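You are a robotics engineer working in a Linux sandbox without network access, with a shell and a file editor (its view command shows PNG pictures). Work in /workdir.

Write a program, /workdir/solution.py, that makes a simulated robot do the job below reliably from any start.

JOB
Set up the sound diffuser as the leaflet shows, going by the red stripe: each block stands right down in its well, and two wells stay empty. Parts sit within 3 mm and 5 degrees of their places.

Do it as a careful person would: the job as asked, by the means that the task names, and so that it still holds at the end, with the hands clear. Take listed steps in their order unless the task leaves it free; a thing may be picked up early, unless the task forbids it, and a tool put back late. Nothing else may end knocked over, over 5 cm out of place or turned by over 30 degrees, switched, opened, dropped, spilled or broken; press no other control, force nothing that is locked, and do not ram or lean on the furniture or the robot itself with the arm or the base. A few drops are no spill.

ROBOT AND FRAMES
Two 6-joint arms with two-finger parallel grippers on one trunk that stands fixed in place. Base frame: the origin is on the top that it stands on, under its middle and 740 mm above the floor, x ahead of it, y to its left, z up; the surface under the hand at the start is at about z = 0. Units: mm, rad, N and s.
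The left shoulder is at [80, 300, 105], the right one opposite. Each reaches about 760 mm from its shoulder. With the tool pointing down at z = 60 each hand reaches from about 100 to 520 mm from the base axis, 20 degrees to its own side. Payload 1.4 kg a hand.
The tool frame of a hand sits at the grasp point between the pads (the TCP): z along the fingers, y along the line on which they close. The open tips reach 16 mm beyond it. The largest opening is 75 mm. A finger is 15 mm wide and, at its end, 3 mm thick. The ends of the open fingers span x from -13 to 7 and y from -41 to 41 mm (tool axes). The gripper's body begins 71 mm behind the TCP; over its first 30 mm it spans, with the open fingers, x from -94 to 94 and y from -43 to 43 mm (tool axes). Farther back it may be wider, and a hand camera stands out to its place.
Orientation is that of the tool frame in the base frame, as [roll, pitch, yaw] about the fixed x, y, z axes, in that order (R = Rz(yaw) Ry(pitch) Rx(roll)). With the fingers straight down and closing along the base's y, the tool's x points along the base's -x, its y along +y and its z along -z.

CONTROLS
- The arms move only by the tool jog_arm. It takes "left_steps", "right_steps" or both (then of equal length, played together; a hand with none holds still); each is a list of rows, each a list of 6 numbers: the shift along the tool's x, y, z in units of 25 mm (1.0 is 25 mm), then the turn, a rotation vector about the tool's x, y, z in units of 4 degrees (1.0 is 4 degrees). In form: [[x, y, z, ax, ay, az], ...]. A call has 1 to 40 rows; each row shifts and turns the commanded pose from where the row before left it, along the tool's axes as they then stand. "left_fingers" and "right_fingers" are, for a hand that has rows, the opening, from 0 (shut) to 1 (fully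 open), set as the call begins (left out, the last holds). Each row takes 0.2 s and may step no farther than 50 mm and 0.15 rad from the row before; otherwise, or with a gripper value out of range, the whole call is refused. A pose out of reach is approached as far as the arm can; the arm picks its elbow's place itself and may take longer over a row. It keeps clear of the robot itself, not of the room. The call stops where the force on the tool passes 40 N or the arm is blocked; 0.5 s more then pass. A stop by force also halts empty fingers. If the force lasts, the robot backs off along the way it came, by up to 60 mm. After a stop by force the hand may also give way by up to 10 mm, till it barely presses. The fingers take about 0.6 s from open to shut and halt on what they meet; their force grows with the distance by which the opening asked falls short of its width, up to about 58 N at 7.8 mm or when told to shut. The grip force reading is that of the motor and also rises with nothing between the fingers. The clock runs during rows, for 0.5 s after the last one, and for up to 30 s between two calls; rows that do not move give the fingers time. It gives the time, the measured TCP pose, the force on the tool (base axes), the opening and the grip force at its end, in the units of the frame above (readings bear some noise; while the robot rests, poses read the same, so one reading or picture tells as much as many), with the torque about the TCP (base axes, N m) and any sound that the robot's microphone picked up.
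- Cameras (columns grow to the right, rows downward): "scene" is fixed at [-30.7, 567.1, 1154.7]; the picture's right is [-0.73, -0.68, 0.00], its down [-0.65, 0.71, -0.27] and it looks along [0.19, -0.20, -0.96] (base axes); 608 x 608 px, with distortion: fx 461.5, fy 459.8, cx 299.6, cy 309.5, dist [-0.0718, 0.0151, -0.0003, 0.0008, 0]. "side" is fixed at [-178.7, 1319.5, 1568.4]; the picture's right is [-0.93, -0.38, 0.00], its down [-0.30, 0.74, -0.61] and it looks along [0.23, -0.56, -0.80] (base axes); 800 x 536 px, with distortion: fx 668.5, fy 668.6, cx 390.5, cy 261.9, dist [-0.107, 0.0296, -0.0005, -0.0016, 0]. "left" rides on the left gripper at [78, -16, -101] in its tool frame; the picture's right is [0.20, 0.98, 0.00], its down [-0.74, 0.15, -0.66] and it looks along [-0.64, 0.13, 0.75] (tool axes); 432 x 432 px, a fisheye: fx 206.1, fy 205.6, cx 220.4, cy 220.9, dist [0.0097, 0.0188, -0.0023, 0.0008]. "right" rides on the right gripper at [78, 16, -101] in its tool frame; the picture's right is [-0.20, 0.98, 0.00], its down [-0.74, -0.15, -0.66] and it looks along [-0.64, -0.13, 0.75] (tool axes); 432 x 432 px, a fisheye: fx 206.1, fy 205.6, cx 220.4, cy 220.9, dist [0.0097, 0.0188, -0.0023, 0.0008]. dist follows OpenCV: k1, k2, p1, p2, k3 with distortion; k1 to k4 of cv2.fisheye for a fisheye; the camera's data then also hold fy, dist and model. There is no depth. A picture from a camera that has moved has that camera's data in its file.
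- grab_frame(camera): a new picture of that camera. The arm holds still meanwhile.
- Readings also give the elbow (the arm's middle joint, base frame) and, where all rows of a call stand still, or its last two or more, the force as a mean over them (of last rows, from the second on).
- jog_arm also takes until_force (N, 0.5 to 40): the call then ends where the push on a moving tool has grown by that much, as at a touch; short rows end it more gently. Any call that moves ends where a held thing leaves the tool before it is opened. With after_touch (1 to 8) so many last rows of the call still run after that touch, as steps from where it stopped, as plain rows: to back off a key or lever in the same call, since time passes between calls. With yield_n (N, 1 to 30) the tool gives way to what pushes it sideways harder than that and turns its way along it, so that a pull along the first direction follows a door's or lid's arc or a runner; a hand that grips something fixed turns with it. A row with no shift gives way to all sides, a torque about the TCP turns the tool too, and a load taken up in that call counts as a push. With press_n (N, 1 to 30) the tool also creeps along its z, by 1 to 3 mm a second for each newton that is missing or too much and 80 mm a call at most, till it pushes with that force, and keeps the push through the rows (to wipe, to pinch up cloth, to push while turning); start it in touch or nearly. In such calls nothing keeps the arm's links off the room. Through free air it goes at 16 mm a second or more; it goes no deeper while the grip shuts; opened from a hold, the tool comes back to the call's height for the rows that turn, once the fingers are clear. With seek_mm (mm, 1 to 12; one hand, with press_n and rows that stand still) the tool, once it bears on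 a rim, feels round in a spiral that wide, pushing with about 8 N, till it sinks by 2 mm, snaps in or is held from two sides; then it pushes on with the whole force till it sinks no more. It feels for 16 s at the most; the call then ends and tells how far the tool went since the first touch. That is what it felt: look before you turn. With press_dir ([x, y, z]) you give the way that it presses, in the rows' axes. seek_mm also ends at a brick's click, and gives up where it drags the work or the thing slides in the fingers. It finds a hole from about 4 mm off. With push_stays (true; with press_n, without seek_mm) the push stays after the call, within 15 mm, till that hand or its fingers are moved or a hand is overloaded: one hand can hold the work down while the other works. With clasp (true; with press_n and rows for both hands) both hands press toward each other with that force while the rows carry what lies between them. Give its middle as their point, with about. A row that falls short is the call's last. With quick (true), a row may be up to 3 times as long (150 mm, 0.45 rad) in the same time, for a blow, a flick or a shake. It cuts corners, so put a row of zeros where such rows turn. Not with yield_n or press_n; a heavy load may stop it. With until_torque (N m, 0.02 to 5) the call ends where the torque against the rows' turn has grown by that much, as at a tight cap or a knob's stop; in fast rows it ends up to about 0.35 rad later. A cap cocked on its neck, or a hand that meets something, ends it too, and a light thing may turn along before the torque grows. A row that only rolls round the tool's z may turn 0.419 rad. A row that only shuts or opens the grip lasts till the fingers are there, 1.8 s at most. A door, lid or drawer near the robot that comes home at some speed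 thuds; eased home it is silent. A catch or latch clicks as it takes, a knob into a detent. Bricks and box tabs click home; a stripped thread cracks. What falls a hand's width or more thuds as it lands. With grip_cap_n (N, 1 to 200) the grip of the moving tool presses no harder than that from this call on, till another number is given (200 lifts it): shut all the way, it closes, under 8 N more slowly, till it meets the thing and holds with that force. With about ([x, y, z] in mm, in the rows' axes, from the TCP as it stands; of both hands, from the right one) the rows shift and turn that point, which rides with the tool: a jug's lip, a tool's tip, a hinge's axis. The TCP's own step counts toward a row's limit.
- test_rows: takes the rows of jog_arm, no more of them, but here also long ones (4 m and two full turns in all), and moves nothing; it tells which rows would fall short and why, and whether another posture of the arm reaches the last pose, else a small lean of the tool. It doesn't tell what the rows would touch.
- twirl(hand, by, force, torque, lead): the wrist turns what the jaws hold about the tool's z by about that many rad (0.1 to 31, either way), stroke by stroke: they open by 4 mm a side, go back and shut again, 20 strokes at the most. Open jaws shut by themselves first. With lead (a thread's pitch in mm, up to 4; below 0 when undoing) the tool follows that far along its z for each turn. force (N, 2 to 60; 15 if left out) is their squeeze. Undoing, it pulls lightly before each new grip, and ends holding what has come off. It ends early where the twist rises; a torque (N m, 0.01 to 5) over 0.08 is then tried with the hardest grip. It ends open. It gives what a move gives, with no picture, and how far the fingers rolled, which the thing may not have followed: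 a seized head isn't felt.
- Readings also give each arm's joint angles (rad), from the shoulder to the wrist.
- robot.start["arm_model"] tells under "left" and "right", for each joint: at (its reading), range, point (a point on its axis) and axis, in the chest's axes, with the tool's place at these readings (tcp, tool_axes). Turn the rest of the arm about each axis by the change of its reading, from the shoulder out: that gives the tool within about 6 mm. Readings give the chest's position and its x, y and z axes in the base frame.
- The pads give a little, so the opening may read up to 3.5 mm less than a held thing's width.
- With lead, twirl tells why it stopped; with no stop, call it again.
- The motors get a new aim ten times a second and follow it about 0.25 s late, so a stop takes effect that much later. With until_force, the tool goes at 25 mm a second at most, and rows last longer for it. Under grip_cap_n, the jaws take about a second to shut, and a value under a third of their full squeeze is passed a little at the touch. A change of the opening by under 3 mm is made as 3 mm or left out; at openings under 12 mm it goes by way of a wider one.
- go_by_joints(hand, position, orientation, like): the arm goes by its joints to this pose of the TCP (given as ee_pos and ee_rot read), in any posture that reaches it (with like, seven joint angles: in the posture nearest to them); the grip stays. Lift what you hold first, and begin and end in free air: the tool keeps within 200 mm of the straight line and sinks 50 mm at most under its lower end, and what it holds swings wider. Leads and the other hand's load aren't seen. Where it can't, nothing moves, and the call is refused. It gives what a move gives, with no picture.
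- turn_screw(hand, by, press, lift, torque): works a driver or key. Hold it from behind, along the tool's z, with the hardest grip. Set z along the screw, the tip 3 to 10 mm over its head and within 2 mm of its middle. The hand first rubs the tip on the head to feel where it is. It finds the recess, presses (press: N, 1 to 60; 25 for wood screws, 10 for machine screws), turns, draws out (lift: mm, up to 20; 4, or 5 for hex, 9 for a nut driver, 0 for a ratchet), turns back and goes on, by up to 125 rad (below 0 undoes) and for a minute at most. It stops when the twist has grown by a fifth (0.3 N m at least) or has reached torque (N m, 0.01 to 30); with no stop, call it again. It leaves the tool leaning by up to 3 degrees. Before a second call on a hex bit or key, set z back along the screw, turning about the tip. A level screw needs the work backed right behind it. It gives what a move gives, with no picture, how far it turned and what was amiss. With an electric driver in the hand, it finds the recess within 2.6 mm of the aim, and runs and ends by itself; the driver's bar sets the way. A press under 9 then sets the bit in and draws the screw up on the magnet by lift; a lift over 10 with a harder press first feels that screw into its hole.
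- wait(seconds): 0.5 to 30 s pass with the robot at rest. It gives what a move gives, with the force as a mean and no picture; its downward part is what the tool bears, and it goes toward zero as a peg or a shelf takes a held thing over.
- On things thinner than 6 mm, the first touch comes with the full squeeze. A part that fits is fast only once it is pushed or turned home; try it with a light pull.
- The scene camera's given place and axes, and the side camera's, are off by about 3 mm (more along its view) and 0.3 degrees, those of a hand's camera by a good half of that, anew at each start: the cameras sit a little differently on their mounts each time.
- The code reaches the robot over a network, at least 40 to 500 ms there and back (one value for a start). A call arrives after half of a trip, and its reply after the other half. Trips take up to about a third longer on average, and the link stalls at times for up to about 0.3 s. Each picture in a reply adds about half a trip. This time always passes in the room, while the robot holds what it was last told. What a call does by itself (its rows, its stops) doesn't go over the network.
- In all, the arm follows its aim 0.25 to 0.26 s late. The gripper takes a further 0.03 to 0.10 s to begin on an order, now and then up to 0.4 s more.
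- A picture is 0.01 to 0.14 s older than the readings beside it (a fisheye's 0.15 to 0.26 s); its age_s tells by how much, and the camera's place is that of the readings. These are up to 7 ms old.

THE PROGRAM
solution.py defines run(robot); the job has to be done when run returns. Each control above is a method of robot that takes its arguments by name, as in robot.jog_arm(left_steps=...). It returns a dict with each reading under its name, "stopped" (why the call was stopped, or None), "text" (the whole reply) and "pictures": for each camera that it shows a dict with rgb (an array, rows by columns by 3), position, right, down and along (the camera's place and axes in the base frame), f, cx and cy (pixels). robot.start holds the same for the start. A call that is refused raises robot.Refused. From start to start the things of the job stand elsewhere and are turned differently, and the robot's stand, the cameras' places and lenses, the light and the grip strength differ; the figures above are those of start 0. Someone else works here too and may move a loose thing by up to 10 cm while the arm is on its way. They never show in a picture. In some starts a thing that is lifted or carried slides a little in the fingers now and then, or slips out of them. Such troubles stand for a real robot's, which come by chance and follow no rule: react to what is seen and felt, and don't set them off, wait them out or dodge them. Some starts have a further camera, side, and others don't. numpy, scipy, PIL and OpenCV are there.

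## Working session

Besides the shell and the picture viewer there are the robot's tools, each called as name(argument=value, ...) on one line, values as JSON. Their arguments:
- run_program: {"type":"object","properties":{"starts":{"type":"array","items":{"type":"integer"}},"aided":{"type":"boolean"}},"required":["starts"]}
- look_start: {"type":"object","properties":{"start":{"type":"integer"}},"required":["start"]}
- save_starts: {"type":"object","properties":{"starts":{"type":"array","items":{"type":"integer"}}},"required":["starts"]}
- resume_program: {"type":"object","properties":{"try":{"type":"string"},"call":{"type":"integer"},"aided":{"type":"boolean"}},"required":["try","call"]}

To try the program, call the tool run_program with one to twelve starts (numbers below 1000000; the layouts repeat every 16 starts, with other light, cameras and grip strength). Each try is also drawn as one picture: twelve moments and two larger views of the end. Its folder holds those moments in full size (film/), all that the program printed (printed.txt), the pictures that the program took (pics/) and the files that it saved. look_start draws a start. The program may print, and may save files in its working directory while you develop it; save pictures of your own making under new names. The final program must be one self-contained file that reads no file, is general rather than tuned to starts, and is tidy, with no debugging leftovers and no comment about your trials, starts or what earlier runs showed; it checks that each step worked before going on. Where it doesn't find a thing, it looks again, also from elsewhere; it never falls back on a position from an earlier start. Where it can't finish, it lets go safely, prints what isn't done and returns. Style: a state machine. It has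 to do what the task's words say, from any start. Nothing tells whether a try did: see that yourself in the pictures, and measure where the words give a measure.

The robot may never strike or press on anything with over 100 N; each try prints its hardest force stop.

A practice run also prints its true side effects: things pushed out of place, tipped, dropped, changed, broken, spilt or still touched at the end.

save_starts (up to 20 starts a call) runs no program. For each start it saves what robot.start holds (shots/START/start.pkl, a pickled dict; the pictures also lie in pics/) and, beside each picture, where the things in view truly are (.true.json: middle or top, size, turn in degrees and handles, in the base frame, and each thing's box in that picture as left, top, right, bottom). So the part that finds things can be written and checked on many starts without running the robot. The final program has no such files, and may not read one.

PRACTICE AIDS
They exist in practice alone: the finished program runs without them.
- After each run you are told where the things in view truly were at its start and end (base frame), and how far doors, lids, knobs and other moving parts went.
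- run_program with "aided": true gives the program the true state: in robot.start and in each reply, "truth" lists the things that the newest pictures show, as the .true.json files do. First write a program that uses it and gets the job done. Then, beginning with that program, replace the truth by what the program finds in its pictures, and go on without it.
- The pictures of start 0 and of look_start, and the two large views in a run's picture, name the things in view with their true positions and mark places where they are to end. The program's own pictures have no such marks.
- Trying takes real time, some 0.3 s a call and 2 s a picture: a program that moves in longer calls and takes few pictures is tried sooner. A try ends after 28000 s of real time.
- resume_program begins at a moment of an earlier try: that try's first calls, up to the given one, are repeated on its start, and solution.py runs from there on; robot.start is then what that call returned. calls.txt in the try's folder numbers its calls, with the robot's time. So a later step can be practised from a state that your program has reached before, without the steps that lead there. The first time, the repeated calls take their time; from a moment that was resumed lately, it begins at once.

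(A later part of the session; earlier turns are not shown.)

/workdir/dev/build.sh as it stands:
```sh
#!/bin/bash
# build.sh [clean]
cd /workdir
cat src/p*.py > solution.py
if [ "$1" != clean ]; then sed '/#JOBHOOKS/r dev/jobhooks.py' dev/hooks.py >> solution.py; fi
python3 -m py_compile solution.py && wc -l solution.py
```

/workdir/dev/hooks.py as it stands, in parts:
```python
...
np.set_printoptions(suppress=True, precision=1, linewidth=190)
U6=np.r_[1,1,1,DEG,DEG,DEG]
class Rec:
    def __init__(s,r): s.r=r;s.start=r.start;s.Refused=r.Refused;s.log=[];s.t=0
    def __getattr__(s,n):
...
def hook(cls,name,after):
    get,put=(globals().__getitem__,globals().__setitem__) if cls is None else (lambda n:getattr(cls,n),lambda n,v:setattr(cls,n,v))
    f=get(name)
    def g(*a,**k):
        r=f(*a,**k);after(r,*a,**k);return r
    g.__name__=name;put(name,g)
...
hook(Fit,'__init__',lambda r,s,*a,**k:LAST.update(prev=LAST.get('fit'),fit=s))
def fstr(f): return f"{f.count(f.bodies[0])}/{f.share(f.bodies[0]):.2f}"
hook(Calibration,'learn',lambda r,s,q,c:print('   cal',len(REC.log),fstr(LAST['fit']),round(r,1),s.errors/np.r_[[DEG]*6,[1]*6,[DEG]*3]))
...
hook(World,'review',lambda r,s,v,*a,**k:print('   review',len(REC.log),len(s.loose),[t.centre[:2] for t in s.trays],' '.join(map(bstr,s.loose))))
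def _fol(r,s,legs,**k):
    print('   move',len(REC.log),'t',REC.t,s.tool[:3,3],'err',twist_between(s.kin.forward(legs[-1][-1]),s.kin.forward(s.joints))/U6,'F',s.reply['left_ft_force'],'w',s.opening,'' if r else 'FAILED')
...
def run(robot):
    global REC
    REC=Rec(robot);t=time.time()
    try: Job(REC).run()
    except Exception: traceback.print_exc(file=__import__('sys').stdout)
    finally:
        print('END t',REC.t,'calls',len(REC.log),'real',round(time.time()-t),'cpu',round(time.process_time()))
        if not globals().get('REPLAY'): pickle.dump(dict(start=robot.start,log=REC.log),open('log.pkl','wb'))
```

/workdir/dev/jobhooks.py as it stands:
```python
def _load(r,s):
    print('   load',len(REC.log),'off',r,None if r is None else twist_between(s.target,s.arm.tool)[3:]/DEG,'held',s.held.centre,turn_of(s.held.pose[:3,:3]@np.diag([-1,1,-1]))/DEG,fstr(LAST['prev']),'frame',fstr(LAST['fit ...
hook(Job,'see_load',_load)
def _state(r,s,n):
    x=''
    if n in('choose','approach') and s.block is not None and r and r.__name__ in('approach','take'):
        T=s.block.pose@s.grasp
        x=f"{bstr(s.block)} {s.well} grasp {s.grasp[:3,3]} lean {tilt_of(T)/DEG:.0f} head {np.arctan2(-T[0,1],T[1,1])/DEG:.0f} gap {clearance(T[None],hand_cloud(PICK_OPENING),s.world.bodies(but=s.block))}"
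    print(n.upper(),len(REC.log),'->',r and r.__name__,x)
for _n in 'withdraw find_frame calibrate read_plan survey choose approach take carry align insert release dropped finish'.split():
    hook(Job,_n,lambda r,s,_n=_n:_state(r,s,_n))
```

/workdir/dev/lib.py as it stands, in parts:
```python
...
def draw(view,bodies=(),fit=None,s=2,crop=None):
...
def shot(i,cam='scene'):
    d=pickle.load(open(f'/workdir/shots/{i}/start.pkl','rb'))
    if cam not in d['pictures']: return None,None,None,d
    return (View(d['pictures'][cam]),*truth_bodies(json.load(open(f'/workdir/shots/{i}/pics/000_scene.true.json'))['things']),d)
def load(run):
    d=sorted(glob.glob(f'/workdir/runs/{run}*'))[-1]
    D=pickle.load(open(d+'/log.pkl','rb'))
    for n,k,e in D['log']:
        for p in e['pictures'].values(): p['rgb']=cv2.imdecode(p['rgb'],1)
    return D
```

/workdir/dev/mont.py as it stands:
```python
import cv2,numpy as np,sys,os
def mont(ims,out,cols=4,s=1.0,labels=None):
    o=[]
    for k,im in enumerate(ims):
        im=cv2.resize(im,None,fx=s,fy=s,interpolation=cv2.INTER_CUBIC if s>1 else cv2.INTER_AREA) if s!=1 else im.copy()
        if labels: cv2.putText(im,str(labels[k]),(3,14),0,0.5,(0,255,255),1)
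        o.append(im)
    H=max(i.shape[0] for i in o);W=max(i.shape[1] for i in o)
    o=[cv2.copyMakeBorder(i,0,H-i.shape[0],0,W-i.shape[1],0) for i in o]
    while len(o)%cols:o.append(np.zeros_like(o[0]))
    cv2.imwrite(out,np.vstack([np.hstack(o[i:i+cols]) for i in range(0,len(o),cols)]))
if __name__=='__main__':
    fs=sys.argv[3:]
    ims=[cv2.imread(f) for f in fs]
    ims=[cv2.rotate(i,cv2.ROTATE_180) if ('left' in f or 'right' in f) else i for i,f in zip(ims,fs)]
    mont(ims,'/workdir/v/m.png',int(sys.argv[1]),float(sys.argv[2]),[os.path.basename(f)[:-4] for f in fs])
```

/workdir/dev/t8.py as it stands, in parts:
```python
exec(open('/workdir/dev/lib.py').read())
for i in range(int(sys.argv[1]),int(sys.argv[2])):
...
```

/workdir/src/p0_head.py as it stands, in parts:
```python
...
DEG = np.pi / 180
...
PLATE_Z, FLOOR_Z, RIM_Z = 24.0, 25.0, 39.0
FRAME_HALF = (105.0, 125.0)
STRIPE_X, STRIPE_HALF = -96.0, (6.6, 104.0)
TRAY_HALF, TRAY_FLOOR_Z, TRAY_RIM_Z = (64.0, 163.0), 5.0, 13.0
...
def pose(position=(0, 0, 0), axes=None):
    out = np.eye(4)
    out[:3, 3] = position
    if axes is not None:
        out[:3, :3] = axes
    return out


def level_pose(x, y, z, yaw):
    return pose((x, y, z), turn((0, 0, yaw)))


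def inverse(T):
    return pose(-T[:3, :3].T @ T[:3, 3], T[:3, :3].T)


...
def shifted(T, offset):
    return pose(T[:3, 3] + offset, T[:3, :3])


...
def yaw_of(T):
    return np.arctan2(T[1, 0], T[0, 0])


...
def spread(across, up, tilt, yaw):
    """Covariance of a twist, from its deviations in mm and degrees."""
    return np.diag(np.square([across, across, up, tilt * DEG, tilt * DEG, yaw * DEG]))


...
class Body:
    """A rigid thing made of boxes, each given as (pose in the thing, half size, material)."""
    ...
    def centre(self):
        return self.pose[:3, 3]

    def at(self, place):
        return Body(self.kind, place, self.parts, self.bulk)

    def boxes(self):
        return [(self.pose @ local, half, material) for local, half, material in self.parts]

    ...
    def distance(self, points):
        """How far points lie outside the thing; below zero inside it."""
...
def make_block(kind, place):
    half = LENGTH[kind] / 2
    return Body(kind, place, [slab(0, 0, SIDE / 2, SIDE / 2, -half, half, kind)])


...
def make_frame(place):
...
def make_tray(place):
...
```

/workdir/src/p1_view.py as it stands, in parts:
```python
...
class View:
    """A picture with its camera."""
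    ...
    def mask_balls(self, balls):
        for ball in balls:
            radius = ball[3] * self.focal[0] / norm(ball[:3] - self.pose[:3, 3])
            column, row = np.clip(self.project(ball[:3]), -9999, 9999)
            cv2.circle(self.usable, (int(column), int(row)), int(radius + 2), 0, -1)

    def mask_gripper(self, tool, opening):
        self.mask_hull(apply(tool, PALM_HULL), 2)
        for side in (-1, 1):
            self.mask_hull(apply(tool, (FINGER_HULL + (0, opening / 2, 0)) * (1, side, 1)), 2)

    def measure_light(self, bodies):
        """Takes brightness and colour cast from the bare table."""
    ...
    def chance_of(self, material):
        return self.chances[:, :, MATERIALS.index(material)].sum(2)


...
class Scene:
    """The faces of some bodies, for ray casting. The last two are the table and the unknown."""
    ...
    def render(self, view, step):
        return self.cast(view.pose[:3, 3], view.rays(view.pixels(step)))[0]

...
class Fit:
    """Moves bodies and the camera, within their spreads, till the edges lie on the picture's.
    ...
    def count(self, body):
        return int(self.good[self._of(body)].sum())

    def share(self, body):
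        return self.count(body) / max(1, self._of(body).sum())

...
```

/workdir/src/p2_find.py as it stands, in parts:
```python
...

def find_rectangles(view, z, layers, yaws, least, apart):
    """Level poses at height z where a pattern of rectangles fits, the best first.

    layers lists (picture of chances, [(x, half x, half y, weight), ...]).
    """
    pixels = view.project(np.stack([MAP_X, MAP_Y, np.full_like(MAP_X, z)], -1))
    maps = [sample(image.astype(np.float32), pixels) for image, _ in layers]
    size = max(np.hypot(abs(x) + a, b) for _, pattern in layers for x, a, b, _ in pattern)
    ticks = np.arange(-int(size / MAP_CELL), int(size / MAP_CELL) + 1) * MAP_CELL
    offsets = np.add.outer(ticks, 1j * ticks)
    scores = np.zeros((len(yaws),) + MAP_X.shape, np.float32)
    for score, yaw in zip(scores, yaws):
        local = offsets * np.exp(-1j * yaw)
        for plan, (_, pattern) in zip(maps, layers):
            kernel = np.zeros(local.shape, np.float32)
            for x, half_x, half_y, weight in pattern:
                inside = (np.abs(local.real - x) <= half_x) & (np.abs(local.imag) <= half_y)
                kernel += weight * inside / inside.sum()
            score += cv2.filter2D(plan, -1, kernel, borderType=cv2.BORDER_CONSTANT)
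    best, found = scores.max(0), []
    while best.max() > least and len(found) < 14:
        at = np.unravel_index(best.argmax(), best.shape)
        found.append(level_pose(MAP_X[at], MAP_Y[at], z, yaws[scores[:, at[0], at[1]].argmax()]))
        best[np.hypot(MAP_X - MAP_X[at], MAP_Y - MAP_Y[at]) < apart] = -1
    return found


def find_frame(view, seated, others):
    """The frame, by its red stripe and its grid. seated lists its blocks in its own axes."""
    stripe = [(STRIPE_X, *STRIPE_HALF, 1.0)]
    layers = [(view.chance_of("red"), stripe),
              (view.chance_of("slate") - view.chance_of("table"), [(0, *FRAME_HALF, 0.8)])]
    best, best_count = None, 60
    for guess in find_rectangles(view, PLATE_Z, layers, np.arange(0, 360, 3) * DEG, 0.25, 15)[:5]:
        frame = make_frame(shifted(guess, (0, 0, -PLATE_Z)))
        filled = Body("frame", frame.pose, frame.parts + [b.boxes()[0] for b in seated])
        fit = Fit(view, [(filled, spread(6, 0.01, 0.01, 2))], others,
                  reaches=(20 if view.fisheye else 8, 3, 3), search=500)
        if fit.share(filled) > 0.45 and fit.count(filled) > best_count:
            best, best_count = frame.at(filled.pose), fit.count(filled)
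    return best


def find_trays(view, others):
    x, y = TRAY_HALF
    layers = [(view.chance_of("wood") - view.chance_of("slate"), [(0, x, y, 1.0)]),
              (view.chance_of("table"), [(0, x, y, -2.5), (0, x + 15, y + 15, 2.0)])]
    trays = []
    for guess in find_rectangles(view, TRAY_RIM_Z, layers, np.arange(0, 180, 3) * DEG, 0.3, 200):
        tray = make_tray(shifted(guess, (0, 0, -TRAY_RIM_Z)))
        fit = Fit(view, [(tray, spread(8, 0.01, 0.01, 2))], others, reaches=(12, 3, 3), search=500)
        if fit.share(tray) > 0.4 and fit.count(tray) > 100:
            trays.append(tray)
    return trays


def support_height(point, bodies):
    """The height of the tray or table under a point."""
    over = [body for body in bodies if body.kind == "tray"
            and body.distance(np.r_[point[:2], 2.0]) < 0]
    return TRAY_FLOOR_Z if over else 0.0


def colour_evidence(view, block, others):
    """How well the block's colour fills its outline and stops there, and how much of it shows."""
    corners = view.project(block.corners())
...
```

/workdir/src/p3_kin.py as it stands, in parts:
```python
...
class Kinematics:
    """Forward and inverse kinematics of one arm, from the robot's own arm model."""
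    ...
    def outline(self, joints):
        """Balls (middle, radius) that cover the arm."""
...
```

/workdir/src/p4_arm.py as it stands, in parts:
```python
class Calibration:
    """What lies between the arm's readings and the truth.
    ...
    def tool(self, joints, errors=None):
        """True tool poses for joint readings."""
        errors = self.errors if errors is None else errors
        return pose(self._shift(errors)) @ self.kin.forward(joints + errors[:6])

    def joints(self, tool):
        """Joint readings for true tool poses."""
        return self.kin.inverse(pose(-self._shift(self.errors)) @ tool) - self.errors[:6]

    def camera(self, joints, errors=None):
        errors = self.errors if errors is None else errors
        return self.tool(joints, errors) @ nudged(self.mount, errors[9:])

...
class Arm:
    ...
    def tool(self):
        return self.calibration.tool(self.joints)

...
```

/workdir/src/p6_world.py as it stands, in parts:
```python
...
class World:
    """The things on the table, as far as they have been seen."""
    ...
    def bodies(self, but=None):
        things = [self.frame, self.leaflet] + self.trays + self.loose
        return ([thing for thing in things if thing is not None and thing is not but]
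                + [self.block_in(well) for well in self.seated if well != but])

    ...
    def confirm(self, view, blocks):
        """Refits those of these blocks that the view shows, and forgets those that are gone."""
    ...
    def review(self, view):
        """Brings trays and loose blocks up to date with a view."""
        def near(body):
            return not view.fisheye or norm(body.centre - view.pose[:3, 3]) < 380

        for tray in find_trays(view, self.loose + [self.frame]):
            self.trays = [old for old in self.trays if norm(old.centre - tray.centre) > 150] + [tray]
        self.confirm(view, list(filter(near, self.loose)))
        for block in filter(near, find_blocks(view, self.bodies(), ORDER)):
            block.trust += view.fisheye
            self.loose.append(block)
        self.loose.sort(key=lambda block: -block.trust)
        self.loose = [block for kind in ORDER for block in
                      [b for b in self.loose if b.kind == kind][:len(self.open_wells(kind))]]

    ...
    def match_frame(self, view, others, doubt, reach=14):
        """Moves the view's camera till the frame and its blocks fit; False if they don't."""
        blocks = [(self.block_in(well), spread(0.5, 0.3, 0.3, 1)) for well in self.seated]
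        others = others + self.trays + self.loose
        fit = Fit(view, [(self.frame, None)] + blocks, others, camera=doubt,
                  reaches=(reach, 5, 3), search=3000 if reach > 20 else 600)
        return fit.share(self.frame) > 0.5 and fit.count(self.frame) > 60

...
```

```bash
cd /workdir && python3 - <<'E'
s=open('dev/hooks.py').read()
s=s.replace("def _fol(r,s,legs,**k)","def _fol(r,s,legs,*a,**k)")
s=s.replace("print(","say(")
s=s.replace("U6=np.r_","LOGF=__import__('sys').stdout if globals().get('REPLAY') else open('log.txt','w')\ndef say(*a): print(*a,file=LOGF,flush=True)\nU6=np.r_")
s=s.replace("    except Exception: traceback.print_exc(file=__import__('sys').stdout)","    except Exception: traceback.print_exc(file=LOGF);print('CRASH')")
s=s.replace("say('END t'","print('END t'")
open('dev/hooks.py','w').write(s)
s=open('dev/jobhooks.py').read().replace("print(","say(")
open('dev/jobhooks.py','w').write(s)
E
cat > dev/t12.py <<'E'
exec(open('/workdir/dev/lib.py').read())
for i in range(int(sys.argv[1]),int(sys.argv[2])):
    v,fr,bl,st=shot(i);t=time.time()
    for h in('left','right'):
        K=Kinematics(st,h);v.mask_balls(K.outline(K.at))
    v.measure_light([])
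    view=v
    x, y = TRAY_HALF
    layers = [(view.chance_of("wood") - view.chance_of("slate"), [(0, x, y, 1.0)]),
              (view.chance_of("table"), [(0, x, y, -2.5), (0, x + 15, y + 15, 2.0)])]
    out=[]
    for guess in find_rectangles(view, TRAY_RIM_Z, layers, np.arange(0, 180, 3) * DEG, 0.2, 200):
        tray = make_tray(shifted(guess, (0, 0, -TRAY_RIM_Z)))
        fit = Fit(view, [(tray, spread(8, 0.01, 0.01, 2))], [fr], reaches=(12, 3, 3), search=500)
        out.append(f'{guess[:2,3]}->{tray.centre[:2].round()} {yaw_of(tray.pose)/DEG:.0f} {fit.count(tray)}/{fit.share(tray):.2f}')
    print(i,out)
    if i==int(sys.argv[1]):
        cv2.imwrite('v/a.png',np.hstack([v.rgb[...,::-1]]+[np.repeat(255*v.chance_of(m)[...,None],3,2) for m in('wood','table')]))
E
python3 dev/t12.py 0 6
```

```text
0 ['[210. 561.]->[221. 561.] -0 147/0.27', '[207. -51.]->[219. -37.] 2 77/0.19', '[ 333. -408.]->[ 328. -389.] 88 59/0.20', '[210. 153.]->[207. 160.] -0 54/0.26', '[ 672. -396.]->[ 680. -396.] 172 48/0.17']
1 ['[213. 558.]->[225. 577.] -0 88/0.16', '[210. -51.]->[222. -51.] -0 170/0.31', '[213. 351.]->[217. 351.] -7 44/0.17', '[210. 150.]->[211. 150.] -1 103/0.32']
2 ['[204. -39.]->[215. -25.] 2 46/0.12', '[192. 591.]->[194. 590.] 179 66/0.18', '[180. 390.]->[178. 392.] 176 32/0.16', '[204. 162.]->[195. 173.] 6 49/0.24']
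3 ['[210. -36.]->[210. -38.] 0 193/0.38', '[201. 576.]->[216. 601.] 2 71/0.15', '[210. 366.]->[222. 371.] -4 64/0.31', '[210. 165.]->[208. 177.] -0 79/0.29']
4 ['[210. -42.]->[208. -44.] -0 159/0.33', '[210. 591.]->[221. 590.] -0 52/0.14', '[210. 390.]->[218. 392.] -3 40/0.22', '[210. 159.]->[206. 164.] 1 60/0.20']
5 ['[213. -42.]->[215. -44.] -0 185/0.36', '[210. 594.]->[226. 595.] -1 76/0.18', '[213. 393.]->[217. 389.] -3 27/0.12', '[213. 159.]->[208. 167.] 7 54/0.19'][ WARN:0@1.591] global loadsave.cpp:1063 imwrite_ Unsupported depth image for selected encoder is fallbacked to CV_8U.
```

View /workdir/v/a.png

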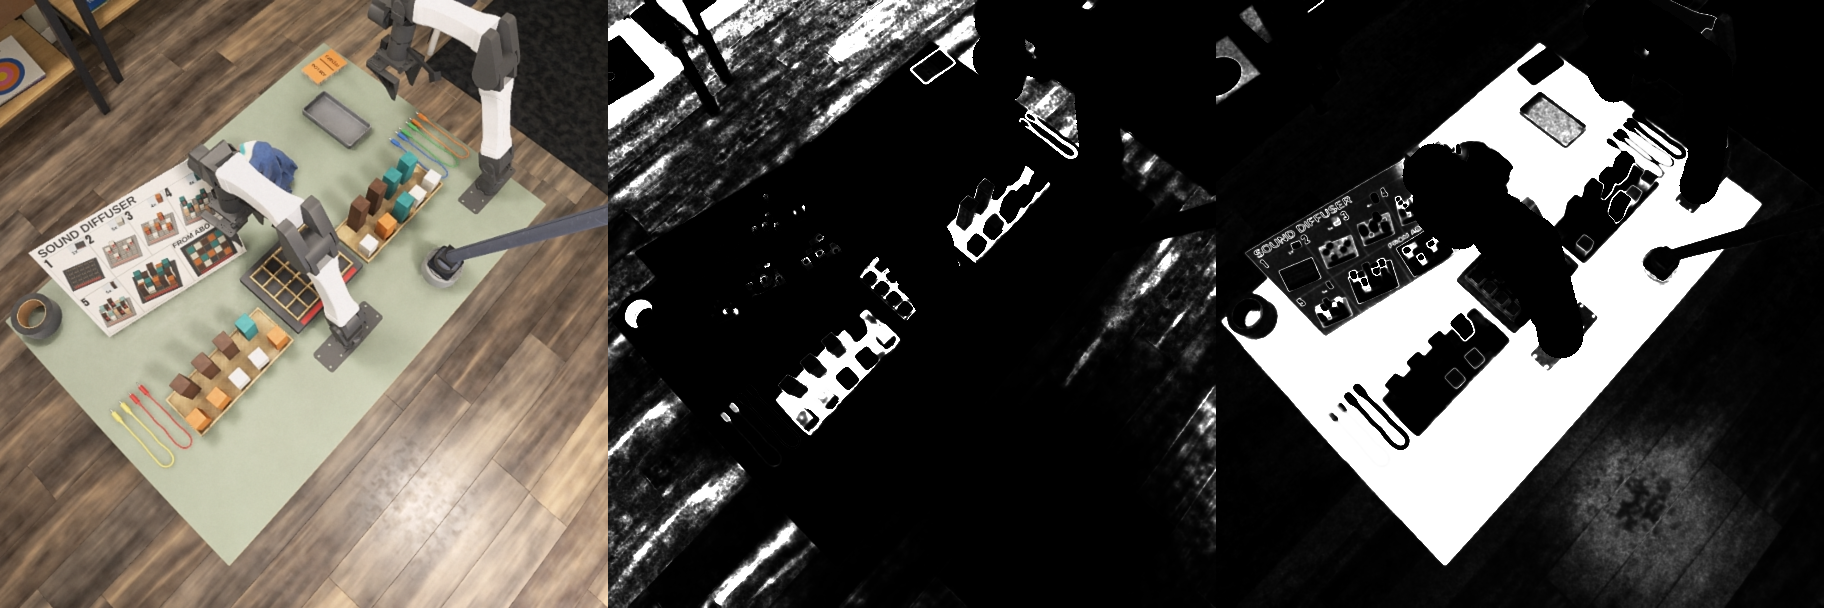

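```bash
cd /workdir && dev/build.sh && ls runs/008_start0 runs/008_start0/pics | head -60; cat runs/008_start0/printed.txt | cut -c1-220 | head -40
```

```text
1629 solution.py
runs/008_start0:
calls.txt
film
film.png
log.pkl
pics
printed.txt
solution.py

runs/008_start0/pics:
000_left.json
000_left.png
000_right.json
000_right.png
000_scene.json
000_scene.png
000_side.json
000_side.png
004_scene.json
004_scene.png
007_scene.json
007_scene.png
010_left.json
010_left.png
013_left.json
013_left.png
017_left.json
017_left.png
021_left.json
021_left.png
025_left.json
025_left.png
028_left.json
028_left.png
032_left.json
032_left.png
036_left.json
036_left.png
039_left.json
039_left.png
042_left.json
042_left.png
046_left.json
046_left.png
049_left.json
049_left.png
052_left.json
052_left.png
054_left.json
054_left.png
059_left.json
059_left.png
062_left.json
062_left.png
064_left.json
064_left.png
066_left.json
066_left.png
070_left.json
070_left.png
   !! 1 jog_arm {"left joints allow a turn about the tool's z of": [2.269, -2.269]}
   move 1 t 3.4 [257.2 300.6 200.1] err [-2.9  0.6  0.1 -0.   0.5  0. ] F [1.5, -0.9, 2.6] w 75.0 
   !! 2 jog_arm {"left joints allow a turn about the tool's z of": [2.269, -2.269]}
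   move 2 t 8.9 [128.4 487.1 199.4] err [-0.1 -0.8 -0.6 -0.2  0.2 -0.1] F [-0.8, -0.7, -1.2] w 75.0 
   !! 4 jog_arm {"left joints allow a turn about the tool's z of": [2.269, -2.269]}
   move 4 t 16.4 [201.7 159.6 199.7] err [ 0.2  1.  -0.3  0.4 -0.   0.2] F [-0.4, 0.3, -1.4] w 75.0 
find_frame -> calibrate None None 496/0.68
   !! 6 jog_arm {"left joints allow a turn about the tool's z of": [2.269, -2.269]}
   move 6 t 22.8 [254.9 252.9 169.7] err [-0.6 -0.3 -0.3 -0.2  0.2 -0.3] F [-0.2, -0.9, -0.7] w 75.0 
   cal 7 660/0.87 0.1 [-0.7 -0.   0.3  1.8  2.5  2.7 -4.9 -3.8 -1.6  0.3 -0.3  0.2 -0.   0.  -0. ]
   !! 8 jog_arm {"left joints allow a turn about the tool's z of": [2.094, -2.618]}
   move 8 t 29.0 [226.2 300.9 204.3] err [ 0.3 -0.5 -0.7 -0.1  0.   0.1] F [-0.1, 0.8, -1.7] w 75.0 
   cal 9 621/0.83 0.7 [ 0.5 -0.1 -0.2  2.3  2.3  4.  -3.8 -6.8 -2.1  0.3 -0.3 -0.2 -0.  -0.  -0. ]
   !! 10 jog_arm {"left joints allow a turn about the tool's z of": [0.873, -3.316]}
   !! 11 jog_arm {"left joints allow a turn about the tool's z of": [0.873, -3.316]}
   move 11 t 38.8 [256.4 253.9 166.4] err [ 1.   0.7  1.4 -0.1 -0.4  0.2] F [0.08, -0.04, -0.09] w 75.0 
   cal 12 550/0.87 0.7 [ 0.6 -0.1 -0.1  2.3  2.4  4.1 -4.5 -6.7 -2.3 -0.6 -0.5 -0.4  0.   0.1 -0. ]
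   leaflet bw.bo otowb wb.tw twbot [460.4 380.6  57.7]
   !! 13 jog_arm {"left joints allow a turn about the tool's z of": [3.665, -0.698]}
   !! 14 jog_arm {"left joints allow a turn about the tool's z of": [3.665, -0.698]}
   move 14 t 49.9 [214.9  87.9 188.9] err [-1.   0.  -1.1  0.4  0.2 -0.3] F [-1.0, 0.8, -1.8] w 75.0 
   cal 15 341/0.85 1.1 [ 0.7  0.1 -0.2  2.6  2.5  4.3 -5.  -6.8 -3.2 -0.6 -0.7 -0.4 -0.1 -0.2 -0. ]
   !! 16 jog_arm {"left joints allow a turn about the tool's z of": [1.92, -2.269]}
   !! 17 jog_arm {"left joints allow a turn about the tool's z of": [1.92, -2.269]}
   move 17 t 59.5 [362.2 228.3 168.7] err [-0.2  0.8 -1.3 -0.3  0.1  0.3] F [-1.12, 0.4, -1.83] w 75.0 
   cal 18 534/0.95 1.1 [ 0.8 -0.2  0.2  2.5  2.6  4.4 -4.9 -7.5 -3.  -0.8 -0.5 -0.9 -0.1 -0.2 -0. ]
   !! 19 jog_arm {"left joints allow a turn about the tool's z of": [2.269, -2.094]}
   move 19 t 65.4 [274.4 248.7 254.9] err [-0.5  0.2 -0.1  0.2 -0.  -0.2] F [0.0, 0.6, -1.2] w 75.0 
   cal 20 463/0.92 1.1 [ 0.8 -0.1  0.2  2.4  2.6  4.3 -5.3 -7.3 -2.7 -1.  -0.6 -0.7 -0.1 -0.2 -0. ]
   leaflet bw.bo otowb wb.tw twbot [465.3 382.6  53.7]
   !! 21 jog_arm {"left joints allow a turn about the tool's z of": [3.142, -0.873]}
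   !! 22 jog_arm {"left joints allow a turn about the tool's z of": [3.142, -0.873]}
   move 22 t 75.0 [262.6 281.6 165.9] err [ 0.2 -0.8  0.8 -0.3  0.1 -0.1] F [-0.57, -0.64, -0.89] w 75.0 
   cal 23 615/0.95 1.9 [ 0.6 -0.   0.   2.4  2.4  4.1 -5.  -6.4 -3.  -0.9 -1.  -0.9 -0.1 -0.1  0. ]
   !! 24 jog_arm {"left joints allow a turn about the tool's z of": [0.349, -4.014]}
   !! 25 jog_arm {"left joints allow a turn about the tool's z of": [0.349, -4.014]}
   move 25 t 87.2 [253.6 459.8 191.6] err [ 0.1  0.5  1.8  0.1 -0.5  0.1] F [-0.1, 1.0, 0.6] w 75.0 
   cal 26 246/0.82 2.0 [ 0.5  0.   0.   2.3  2.3  4.  -5.2 -6.5 -3.2 -0.8 -0.9 -0.9 -0.2 -0.2  0. ]
calibrate -> read None None 246/0.82
read -> survey None None 246/0.82
```

```bash
cd /workdir && cat > dev/t13.py <<'E'
exec(open('/workdir/dev/lib.py').read())
D=load('008');st=D['start']
kin=Kinematics(st,'left');cal=Calibration(kin,View(st['pictures']['left']).pose)
cal.errors=np.array([0.5,0,0,2.3,2.3,4.0,-5.2,-6.5,-3.2,-0.8,-0.9,-0.9,-0.2,-0.2,0])*np.r_[[DEG]*6,[1]*6,[DEG]*3]
ims=[]
for i,(n,k,e) in enumerate(D['log']):
    if n=='grab_frame' and 'left' in e['pictures'] and 26<i<40:
        v=View(e['pictures']['left']);q=kin.inverse(v.pose@inverse(cal.mount));v.pose=cal.camera(q);v.mask_gripper(cal.tool(q),75);v.measure_light([])
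        trs=[make_tray(level_pose(216,566,0,0)),make_tray(level_pose(216,-46,0,0))]
        ims.append(draw(v,trs))
print(len(ims))
cv2.imwrite('v/a.png',np.vstack([np.hstack(ims[:2]),np.hstack(ims[2:4])]))
E
python3 dev/t13.py
```

```text
6
```

View /workdir/v/a.png

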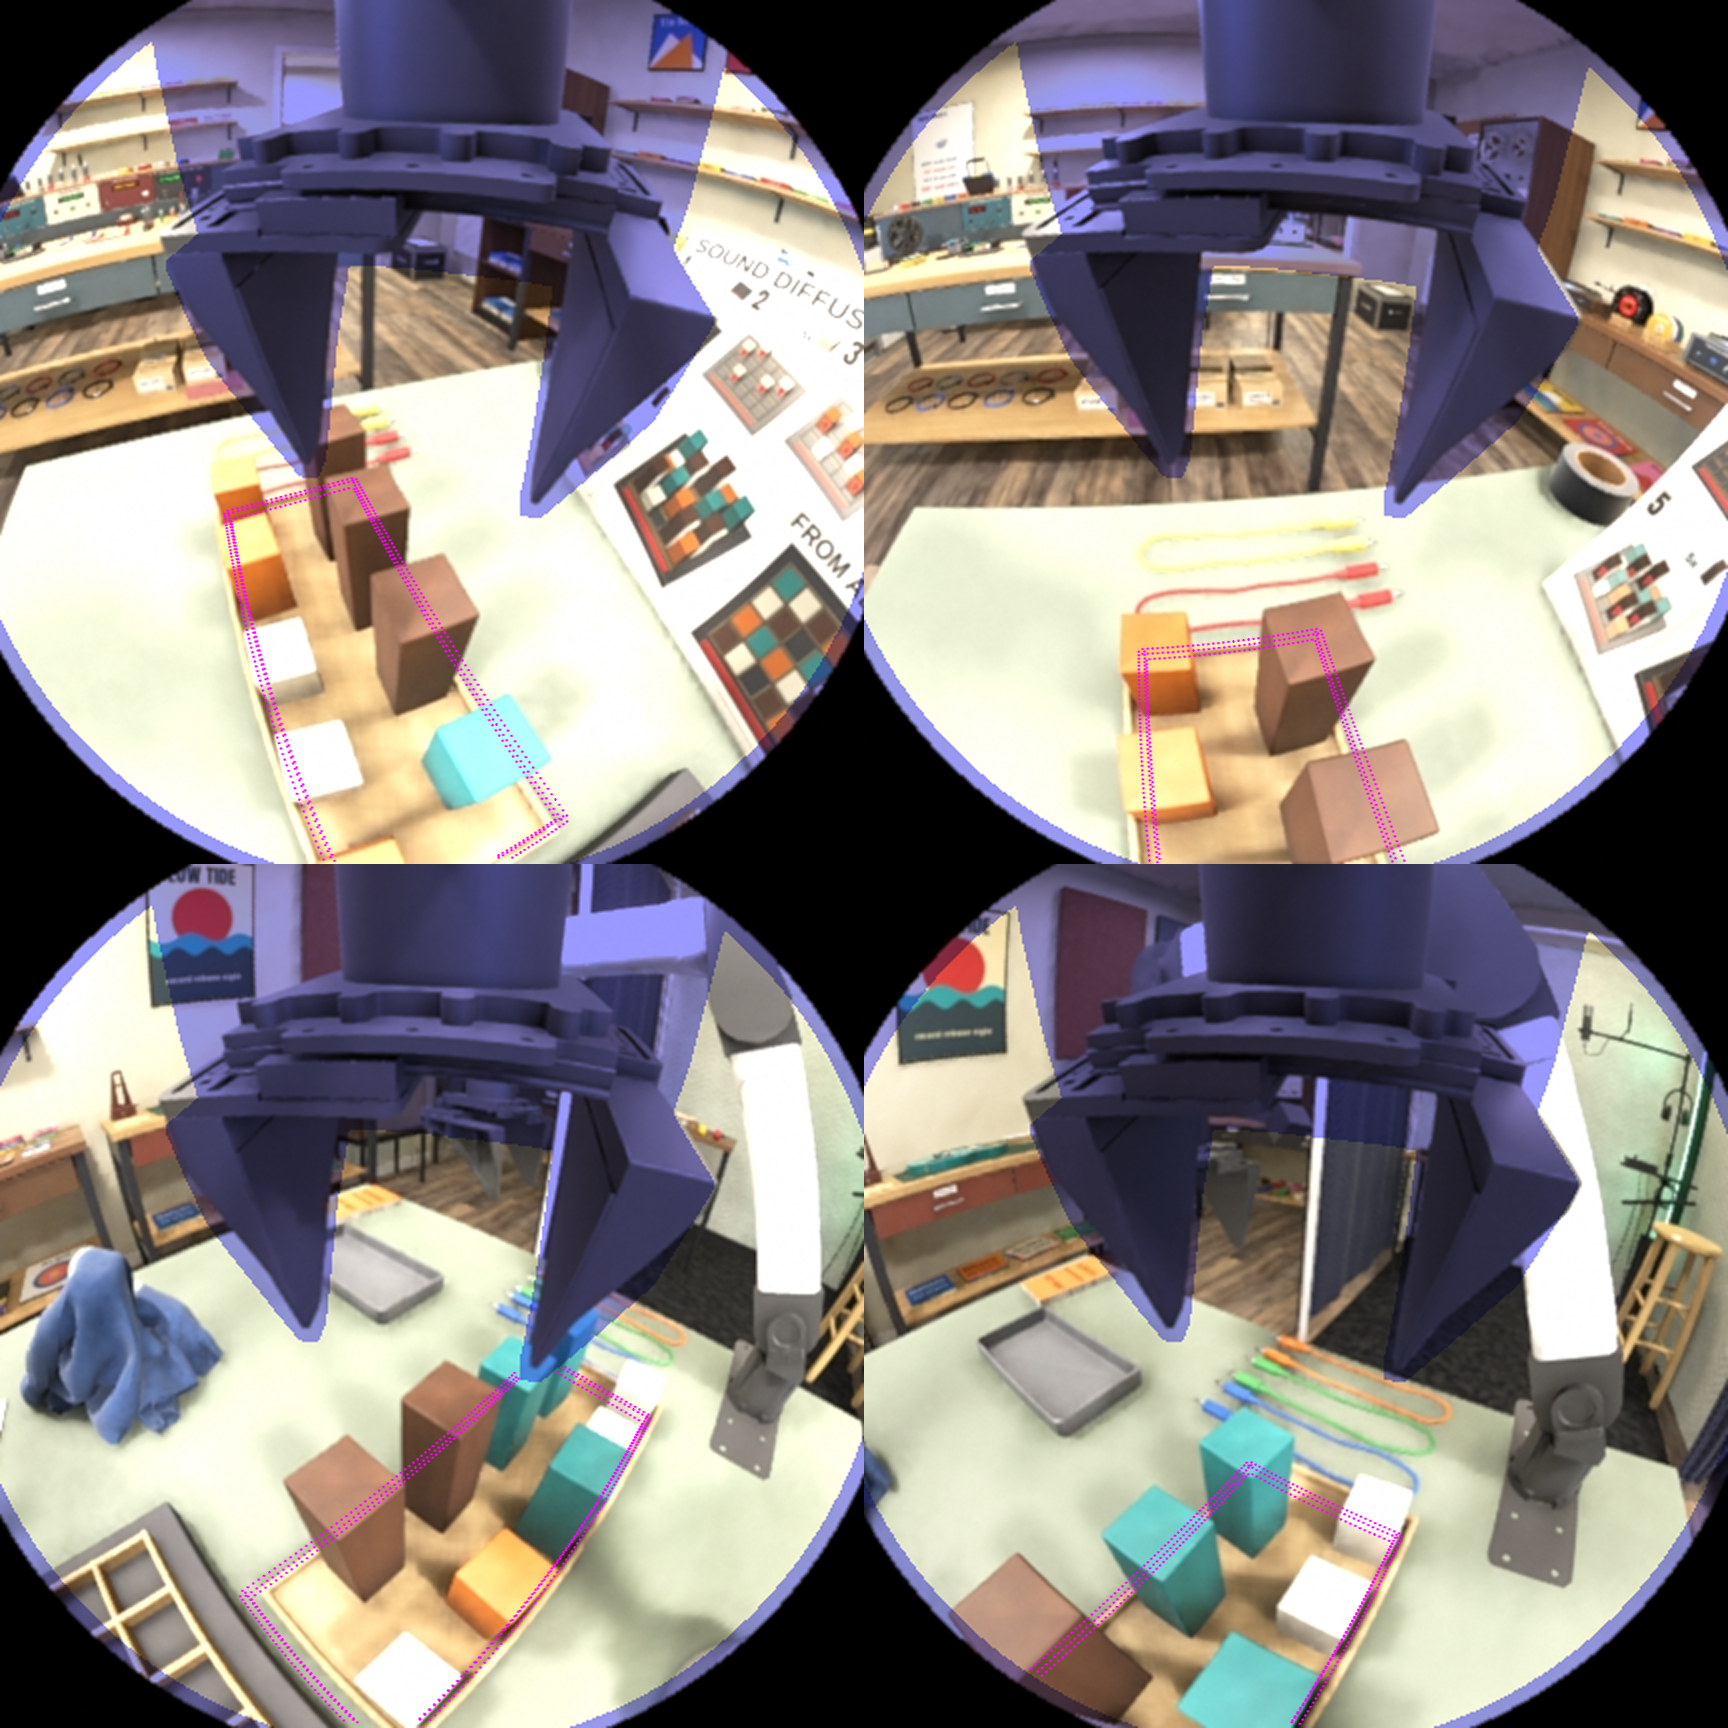

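```bash
cd /workdir && python3 - <<'E'
import re
s=open('src/p2_find.py').read()
a=s.index('def find_frame(');b=s.index('def support_height')
s=s[:a]+'''def find_frame(view, seated, others):
    """The frame, by its red stripe and its grid. seated lists its blocks in its own axes."""
    stripe = [(STRIPE_X, *STRIPE_HALF, 1.0)]
    layers = [(view.chance_of("red"), stripe),
              (view.chance_of("slate") - view.chance_of("table"), [(0, *FRAME_HALF, 0.8)])]
    best, best_merit = None, 0
    for guess in find_rectangles(view, PLATE_Z, layers, np.arange(0, 360, 3) * DEG, 0.25, 15)[:5]:
        frame = make_frame(shifted(guess, (0, 0, -PLATE_Z)))
        filled = Body("frame", frame.pose, frame.parts + [b.boxes()[0] for b in seated])
        fit = Fit(view, [(filled, spread(6, 0.01, 0.01, 2))], others,
                  reaches=(20 if view.fisheye else 8, 3, 3), search=500)
        merit = fit.count(filled) * fit.share(filled)
        if frame_fits(fit, filled) and merit > best_merit:
            best, best_merit = frame.at(filled.pose), merit
    return best


def frame_fits(fit, frame):
    """Whether the grid's edges were found, and not a whole well to one side of their places."""
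    scene = Scene([frame] + [body for body in fit.bodies + list(fit.others) if body is not frame])
    faces = scene.render(fit.view, 2)
    covered = (scene.owner[faces] == 0) & (fit.view.usable[::2, ::2] > 0)
    on_table = fit.view.chance_of("table")[::2, ::2][covered].sum() / max(1, covered.sum())
    fit.on_table = on_table
    return fit.share(frame) > 0.5 and fit.count(frame) > 60 and on_table < 0.1


def find_trays(view, frame):
    """The wooden trays, as patches of their size with bare table round them."""
    x, y = TRAY_HALF
    layers = [(view.chance_of("wood") - view.chance_of("slate"), [(0, x, y, 1.0)]),
              (view.chance_of("table"), [(0, x, y, -4.5), (0, x + 15, y + 15, 4.0)])]
    places = find_rectangles(view, TRAY_RIM_Z, layers, np.arange(0, 180, 2) * DEG, 0.7, 200)
    return [make_tray(shifted(place, (0, 0, -TRAY_RIM_Z))) for place in places
            if frame.distance(place[:3, 3]) > x / 2]


'''+s[b:]
open('src/p2_find.py','w').write(s)
s=open('src/p6_world.py').read()
a=s.index('        for tray in find_trays');b=s.index('        self.confirm(view, list(filter(near')
s=s[:a]+'''        if not view.fisheye:
            self.trays = find_trays(view, self.frame)
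'''+s[b:]
s=s.replace("return fit.share(self.frame) > 0.5 and fit.count(self.frame) > 60","return frame_fits(fit, self.frame)")
open('src/p6_world.py','w').write(s)
E
cat > dev/t12.py <<'E'
exec(open('/workdir/dev/lib.py').read())
_ff=frame_fits
def frame_fits(fit,fr):
    r=_ff(fit,fr);L.append(f'{(fr.centre-FR.centre)[:2].round()}{fit.count(fr)}/{fit.share(fr):.2f}/{fit.on_table:.2f}');return r
import inspect
src=open('/workdir/src/p2_find.py').read();a=src.index('def find_rectangles');b=src.index('def find_frame')
exec(src[a:b].replace("        found.append(","        S.append(round(float(best.max()),2));found.append("))
for i in range(int(sys.argv[1]),int(sys.argv[2])):
    v,fr,bl,st=shot(i);t=time.time();FR=fr;L=[];S=[]
    for h in('left','right'):
        K=Kinematics(st,h);v.mask_balls(K.outline(K.at))
    v.measure_light([])
    f=find_frame(v,[],[]);S=[]
    tr=find_trays(v,fr)
    print(i,None if f is None else (f.centre-fr.centre)[:2],[t.centre[:2] for t in tr],S,' '.join(L))
E
(python3 dev/t12.py 0 8 > /tmp/a.txt &  python3 dev/t12.py 8 16 > /tmp/b.txt; wait; cat /tmp/a.txt /tmp/b.txt | sed 's/array//g')
```

```text
0 [-5.3  -6.18] [([210., 561.]), ([207., -54.])] [1.34, 0.74] [-5. -6.]271/0.97/0.08 [-5. -6.]272/0.97/0.09 [-5. -6.]272/0.97/0.09 [-5. -6.]271/0.97/0.09 [-5. 35.]171/0.43/0.27
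1 [-2.66 -5.45] [([213., 558.]), ([210., -51.])] [1.17, 1.05] [-3. -5.]303/0.97/0.07 [-3. -5.]304/0.98/0.07 [ -3. -46.]269/0.62/0.23 [-2. -5.]303/0.97/0.07 [-3. -5.]302/0.97/0.07
2 [-8.71  3.31] [([204., -39.]), ([192., 594.])] [1.32, 1.06] [-9.  3.]239/0.95/0.02 [-9.  3.]238/0.94/0.02 [ -9. -37.]189/0.52/0.20 [ -9. -37.]188/0.51/0.21 [-9.  3.]239/0.95/0.02
3 None [([210., -39.]), ([201., 579.])] [1.03, 0.92] [-327. -418.]94/0.11/0.06 [-322. -436.]93/0.11/0.05 [-314. -456.]95/0.12/0.06 [-327. -418.]95/0.11/0.06 [-328. -417.]97/0.11/0.06
4 [-4.87  2.3 ] [([210., -42.]), ([210., 594.])] [1.11, 0.8] [-5.  2.]394/0.94/0.02 [-5.  2.]394/0.94/0.03 [ -5. -39.]353/0.68/0.16 [-5.  2.]395/0.94/0.02 [ -5. -39.]355/0.69/0.16
5 [-0.56  3.09] [([213., -42.]), ([210., 594.])] [1.0, 0.82] [-1.  3.]318/0.93/0.02 [-1.  3.]320/0.94/0.02 [ -1. -38.]306/0.66/0.17 [-1.  3.]319/0.94/0.02 [ -1. -38.]306/0.66/0.17
6 [0.92 4.96] [([219., 570.])] [1.25] [1. 5.]280/0.95/0.07 [1. 5.]279/0.95/0.07 [1. 5.]281/0.95/0.07 [-3.  8.]189/0.59/0.11 [1. 5.]281/0.94/0.07
7 [3.23 9.16] [([219., -36.]), ([219., 576.])] [1.04, 1.01] [3. 9.]273/0.96/0.09 [3. 9.]274/0.96/0.09 [3. 9.]274/0.96/0.09 [  3. -32.]244/0.59/0.26 [4. 9.]273/0.95/0.09
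8 [-1.81  0.97] [([216., -45.]), ([216., 567.])] [1.27, 1.23] [-2.  1.]293/0.84/0.04 [ -1. -40.]270/0.54/0.20 [-2.  1.]294/0.85/0.04 [ -1. -40.]272/0.55/0.21 [-2.  1.]293/0.84/0.04
9 [ 0.32 -5.15] [([219., -51.]), ([216., 582.])] [1.21, 1.11] [ 0. -5.]330/0.93/0.02 [ 0. -5.]330/0.93/0.02 [  0. -46.]296/0.60/0.18 [  0. -46.]296/0.60/0.18 [ 0. -5.]330/0.93/0.02
10 [ 3.67 -3.79] [([222., -48.]), ([222., 561.])] [1.26, 1.15] [ 4. -4.]330/0.89/0.02 [ 4. -4.]330/0.89/0.02 [  4. -45.]311/0.61/0.19 [ 4. -4.]330/0.89/0.02 [  4. -45.]311/0.61/0.19
11 [4.48 4.27] [([219., 570.]), ([219., -63.])] [1.24, 0.71] [4. 4.]302/0.96/0.03 [315. 174.]71/0.10/0.07 [314. 172.]67/0.09/0.08 [4. 4.]299/0.95/0.03 [4. 4.]302/0.96/0.03
12 [1.49 9.57] [([216., -39.]), ([207., 603.])] [1.29, 0.9] [ 1. 10.]429/0.84/0.02 [ 1. 10.]430/0.84/0.02 [  1. -32.]426/0.65/0.15 [ 1. 10.]429/0.84/0.02 [  1. -32.]425/0.65/0.15
13 [-3.24  3.52] [([213., 567.]), ([210., -42.])] [1.18, 0.93] [-3.  4.]267/0.92/0.07 [280. 174.]78/0.12/0.10 [279. 172.]82/0.13/0.10 [260. 192.]133/0.19/0.15 [-3.  3.]267/0.92/0.07
14 [2.59 4.09] [([219., -42.]), ([192., 624.])] [1.16, 0.81] [3. 4.]448/0.87/0.03 [3. 4.]447/0.86/0.03 [  2. -37.]449/0.68/0.15 [3. 4.]447/0.86/0.03 [  2. -37.]448/0.68/0.15
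15 [10.83 -1.48] [([225., -48.])] [1.14] [11. -1.]627/0.90/0.01 [ 11. -42.]591/0.70/0.12 [11. -1.]628/0.90/0.01 [ 11. -42.]592/0.70/0.12 [ 11. -43.]590/0.70/0.12
```

```bash
cd /workdir && python3 - <<'E'
s=open('src/p2_find.py').read()
s=s.replace("""    fit.on_table = on_table
    return fit.share(frame) > 0.5 and fit.count(frame) > 60 and on_table < 0.1""","""    fit.on_table = on_table
    return fit.share(frame) - 2 * on_table > 0.48 and fit.count(frame) > 60""")
s=s.replace("0.25, 15)[:5]:","0.25, 25)[:7]:").replace("* DEG, 0.7, 200)","* DEG, 0.55, 200)")
open('src/p2_find.py','w').write(s)
s=open('dev/hooks.py').read()
s=s.replace('''def fstr(f): return f"{f.count(f.bodies[0])}/{f.share(f.bodies[0]):.2f}"''','''def fstr(f): return f"{f.count(f.bodies[0])}/{f.share(f.bodies[0]):.2f}"+(f"/{f.on_table:.2f}" if hasattr(f,'on_table') else '')''')
s=s.replace("s.log=[];s.t=0","s.log=[];s.t=0;s.snaps=[]").replace("log=REC.log)","log=REC.log,snaps=REC.snaps)")
open('dev/hooks.py','w').write(s)
s=open('dev/jobhooks.py').read()
s+='''def _bd(b): return None if b is None else (b.kind,b.pose.copy(),b.trust)
def _snap(r,s):
    w=s.world
    REC.snaps.append(dict(n=len(REC.log),by=[f.name for f in traceback.extract_stack() if hasattr(Job,f.name)],errors=s.calibration.errors.copy(),joints=s.arm.joints.copy(),opening=s.arm.opening,
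        frame=_bd(w.frame),leaflet=_bd(w.leaflet),trays=list(map(_bd,w.trays)),loose=list(map(_bd,w.loose)),seated=list(w.seated),plan=w.plan,held=_bd(s.held),block=_bd(s.block),well=s.well,
        whole=None if r.fisheye else (cv2.imencode('.png',r.rgb.astype(np.uint8))[1],cv2.imencode('.png',r.usable)[1])))
hook(Job,'look',_snap);hook(Job,'overview',_snap)
'''
open('dev/jobhooks.py','w').write(s)
open('dev/lib.py','a').write('''
def _mk(t):
    if t is None: return None
    b={'frame':make_frame,'leaflet':make_leaflet,'tray':make_tray}.get(t[0],lambda p:make_block(t[0],p))(t[1]);b.trust=t[2];return b
def snap(D,n):
    """view, world, snapshot at call n"""
    s=next(s for s in D['snaps'] if s['n']==n);st=D['start'];e=D['log'][n-1][2]
    w=World();w.frame=_mk(s['frame']);w.leaflet=_mk(s['leaflet']);w.trays=list(map(_mk,s['trays']));w.loose=list(map(_mk,s['loose']));w.seated=list(s['seated']);w.plan=s['plan']
    kin=Kinematics(st,'left');cal=Calibration(kin,View(st['pictures']['left']).pose);cal.errors=s['errors']
    s=dict(s,cal=cal,tool=cal.tool(s['joints']),held=_mk(s['held']),block=_mk(s['block']))
    if s['whole']:
        v=View(e['pictures']['scene']);v.rgb=cv2.imdecode(s['whole'][0],1).astype(np.float32);v.usable=cv2.imdecode(s['whole'][1],0)
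    else:
        v=View(e['pictures']['left']);v.pose=cal.camera(s['joints']);v.mask_gripper(s['tool'],s['opening'])
    v.measure_light(w.bodies())
    return v,w,s
''')
E
dev/build.sh
```

```text
1644 solution.py
```

run_program(starts=[0], aided=true)

```text
start 0: the program ran to its end; ended at 233 s after 71 calls; force stops 0; side effects: none; picture: runs/013_start0/film.png
truly, at the start (base frame, mm): diffuser frame middle [260.0, 260.0, 20.0], turned -90.0 degrees; short block middle [181.0, 499.0, 28.0], turned -95.0 degrees; short block middle [181.0, 88.0, 28.0], turned -88.0 degrees; short block middle [181.0, 566.0, 28.0], turned -92.0 degrees; short block middle [181.0, -180.0, 28.0], turned -85.0 degrees; short block middle [181.0, -113.0, 28.0], turned -89.0 degrees; medium block middle [181.0, 432.0, 40.0], turned -93.0 degrees; medium block middle [181.0, 633.0, 40.0], turned -86.0 degrees; medium block middle [181.0, 700.0, 40.0], turned -90.0 degrees; medium block middle [181.0, 21.0, 40.0], turned -94.0 degrees; long block middle [181.0, -46.0, 53.0], turned -87.0 degrees; long block middle [251.0, 466.0, 53.0], turned -91.0 degrees; long block middle [251.0, -146.0, 53.0], turned -95.0 degrees; long block middle [251.0, -79.0, 53.0], turned -88.0 degrees; extra long block middle [251.0, 600.0, 65.0], turned -92.0 degrees; extra long block middle [251.0, 667.0, 65.0], turned -85.0 degrees
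truly, at the end (base frame, mm): diffuser frame middle [260.0, 260.0, 20.0], turned -90.0 degrees; short block middle [181.0, 499.0, 28.0], turned -95.0 degrees; short block middle [181.0, 88.0, 28.0], turned -88.0 degrees; short block middle [181.0, 566.0, 28.0], turned -92.0 degrees; short block middle [181.0, -180.0, 28.0], turned -85.0 degrees; short block middle [181.0, -113.0, 28.0], turned -89.0 degrees; medium block middle [181.0, 432.0, 40.0], turned -93.0 degrees; medium block middle [181.0, 633.0, 40.0], turned -86.0 degrees; medium block middle [181.0, 700.0, 40.0], turned -90.0 degrees; medium block middle [181.0, 21.0, 40.0], turned -94.0 degrees; long block middle [181.0, -46.0, 53.0], turned -87.0 degrees; long block middle [251.0, 466.0, 53.0], turned -91.0 degrees; long block middle [251.0, -146.0, 53.0], turned -95.0 degrees; long block middle [251.0, -79.0, 53.0], turned -88.0 degrees; extra long block middle [251.0, 600.0, 65.0], turned -92.0 degrees; extra long block middle [251.0, 667.0, 65.0], turned -85.0 degrees
CRASH
END t 233.4 calls 71 real 200 cpu 20
```

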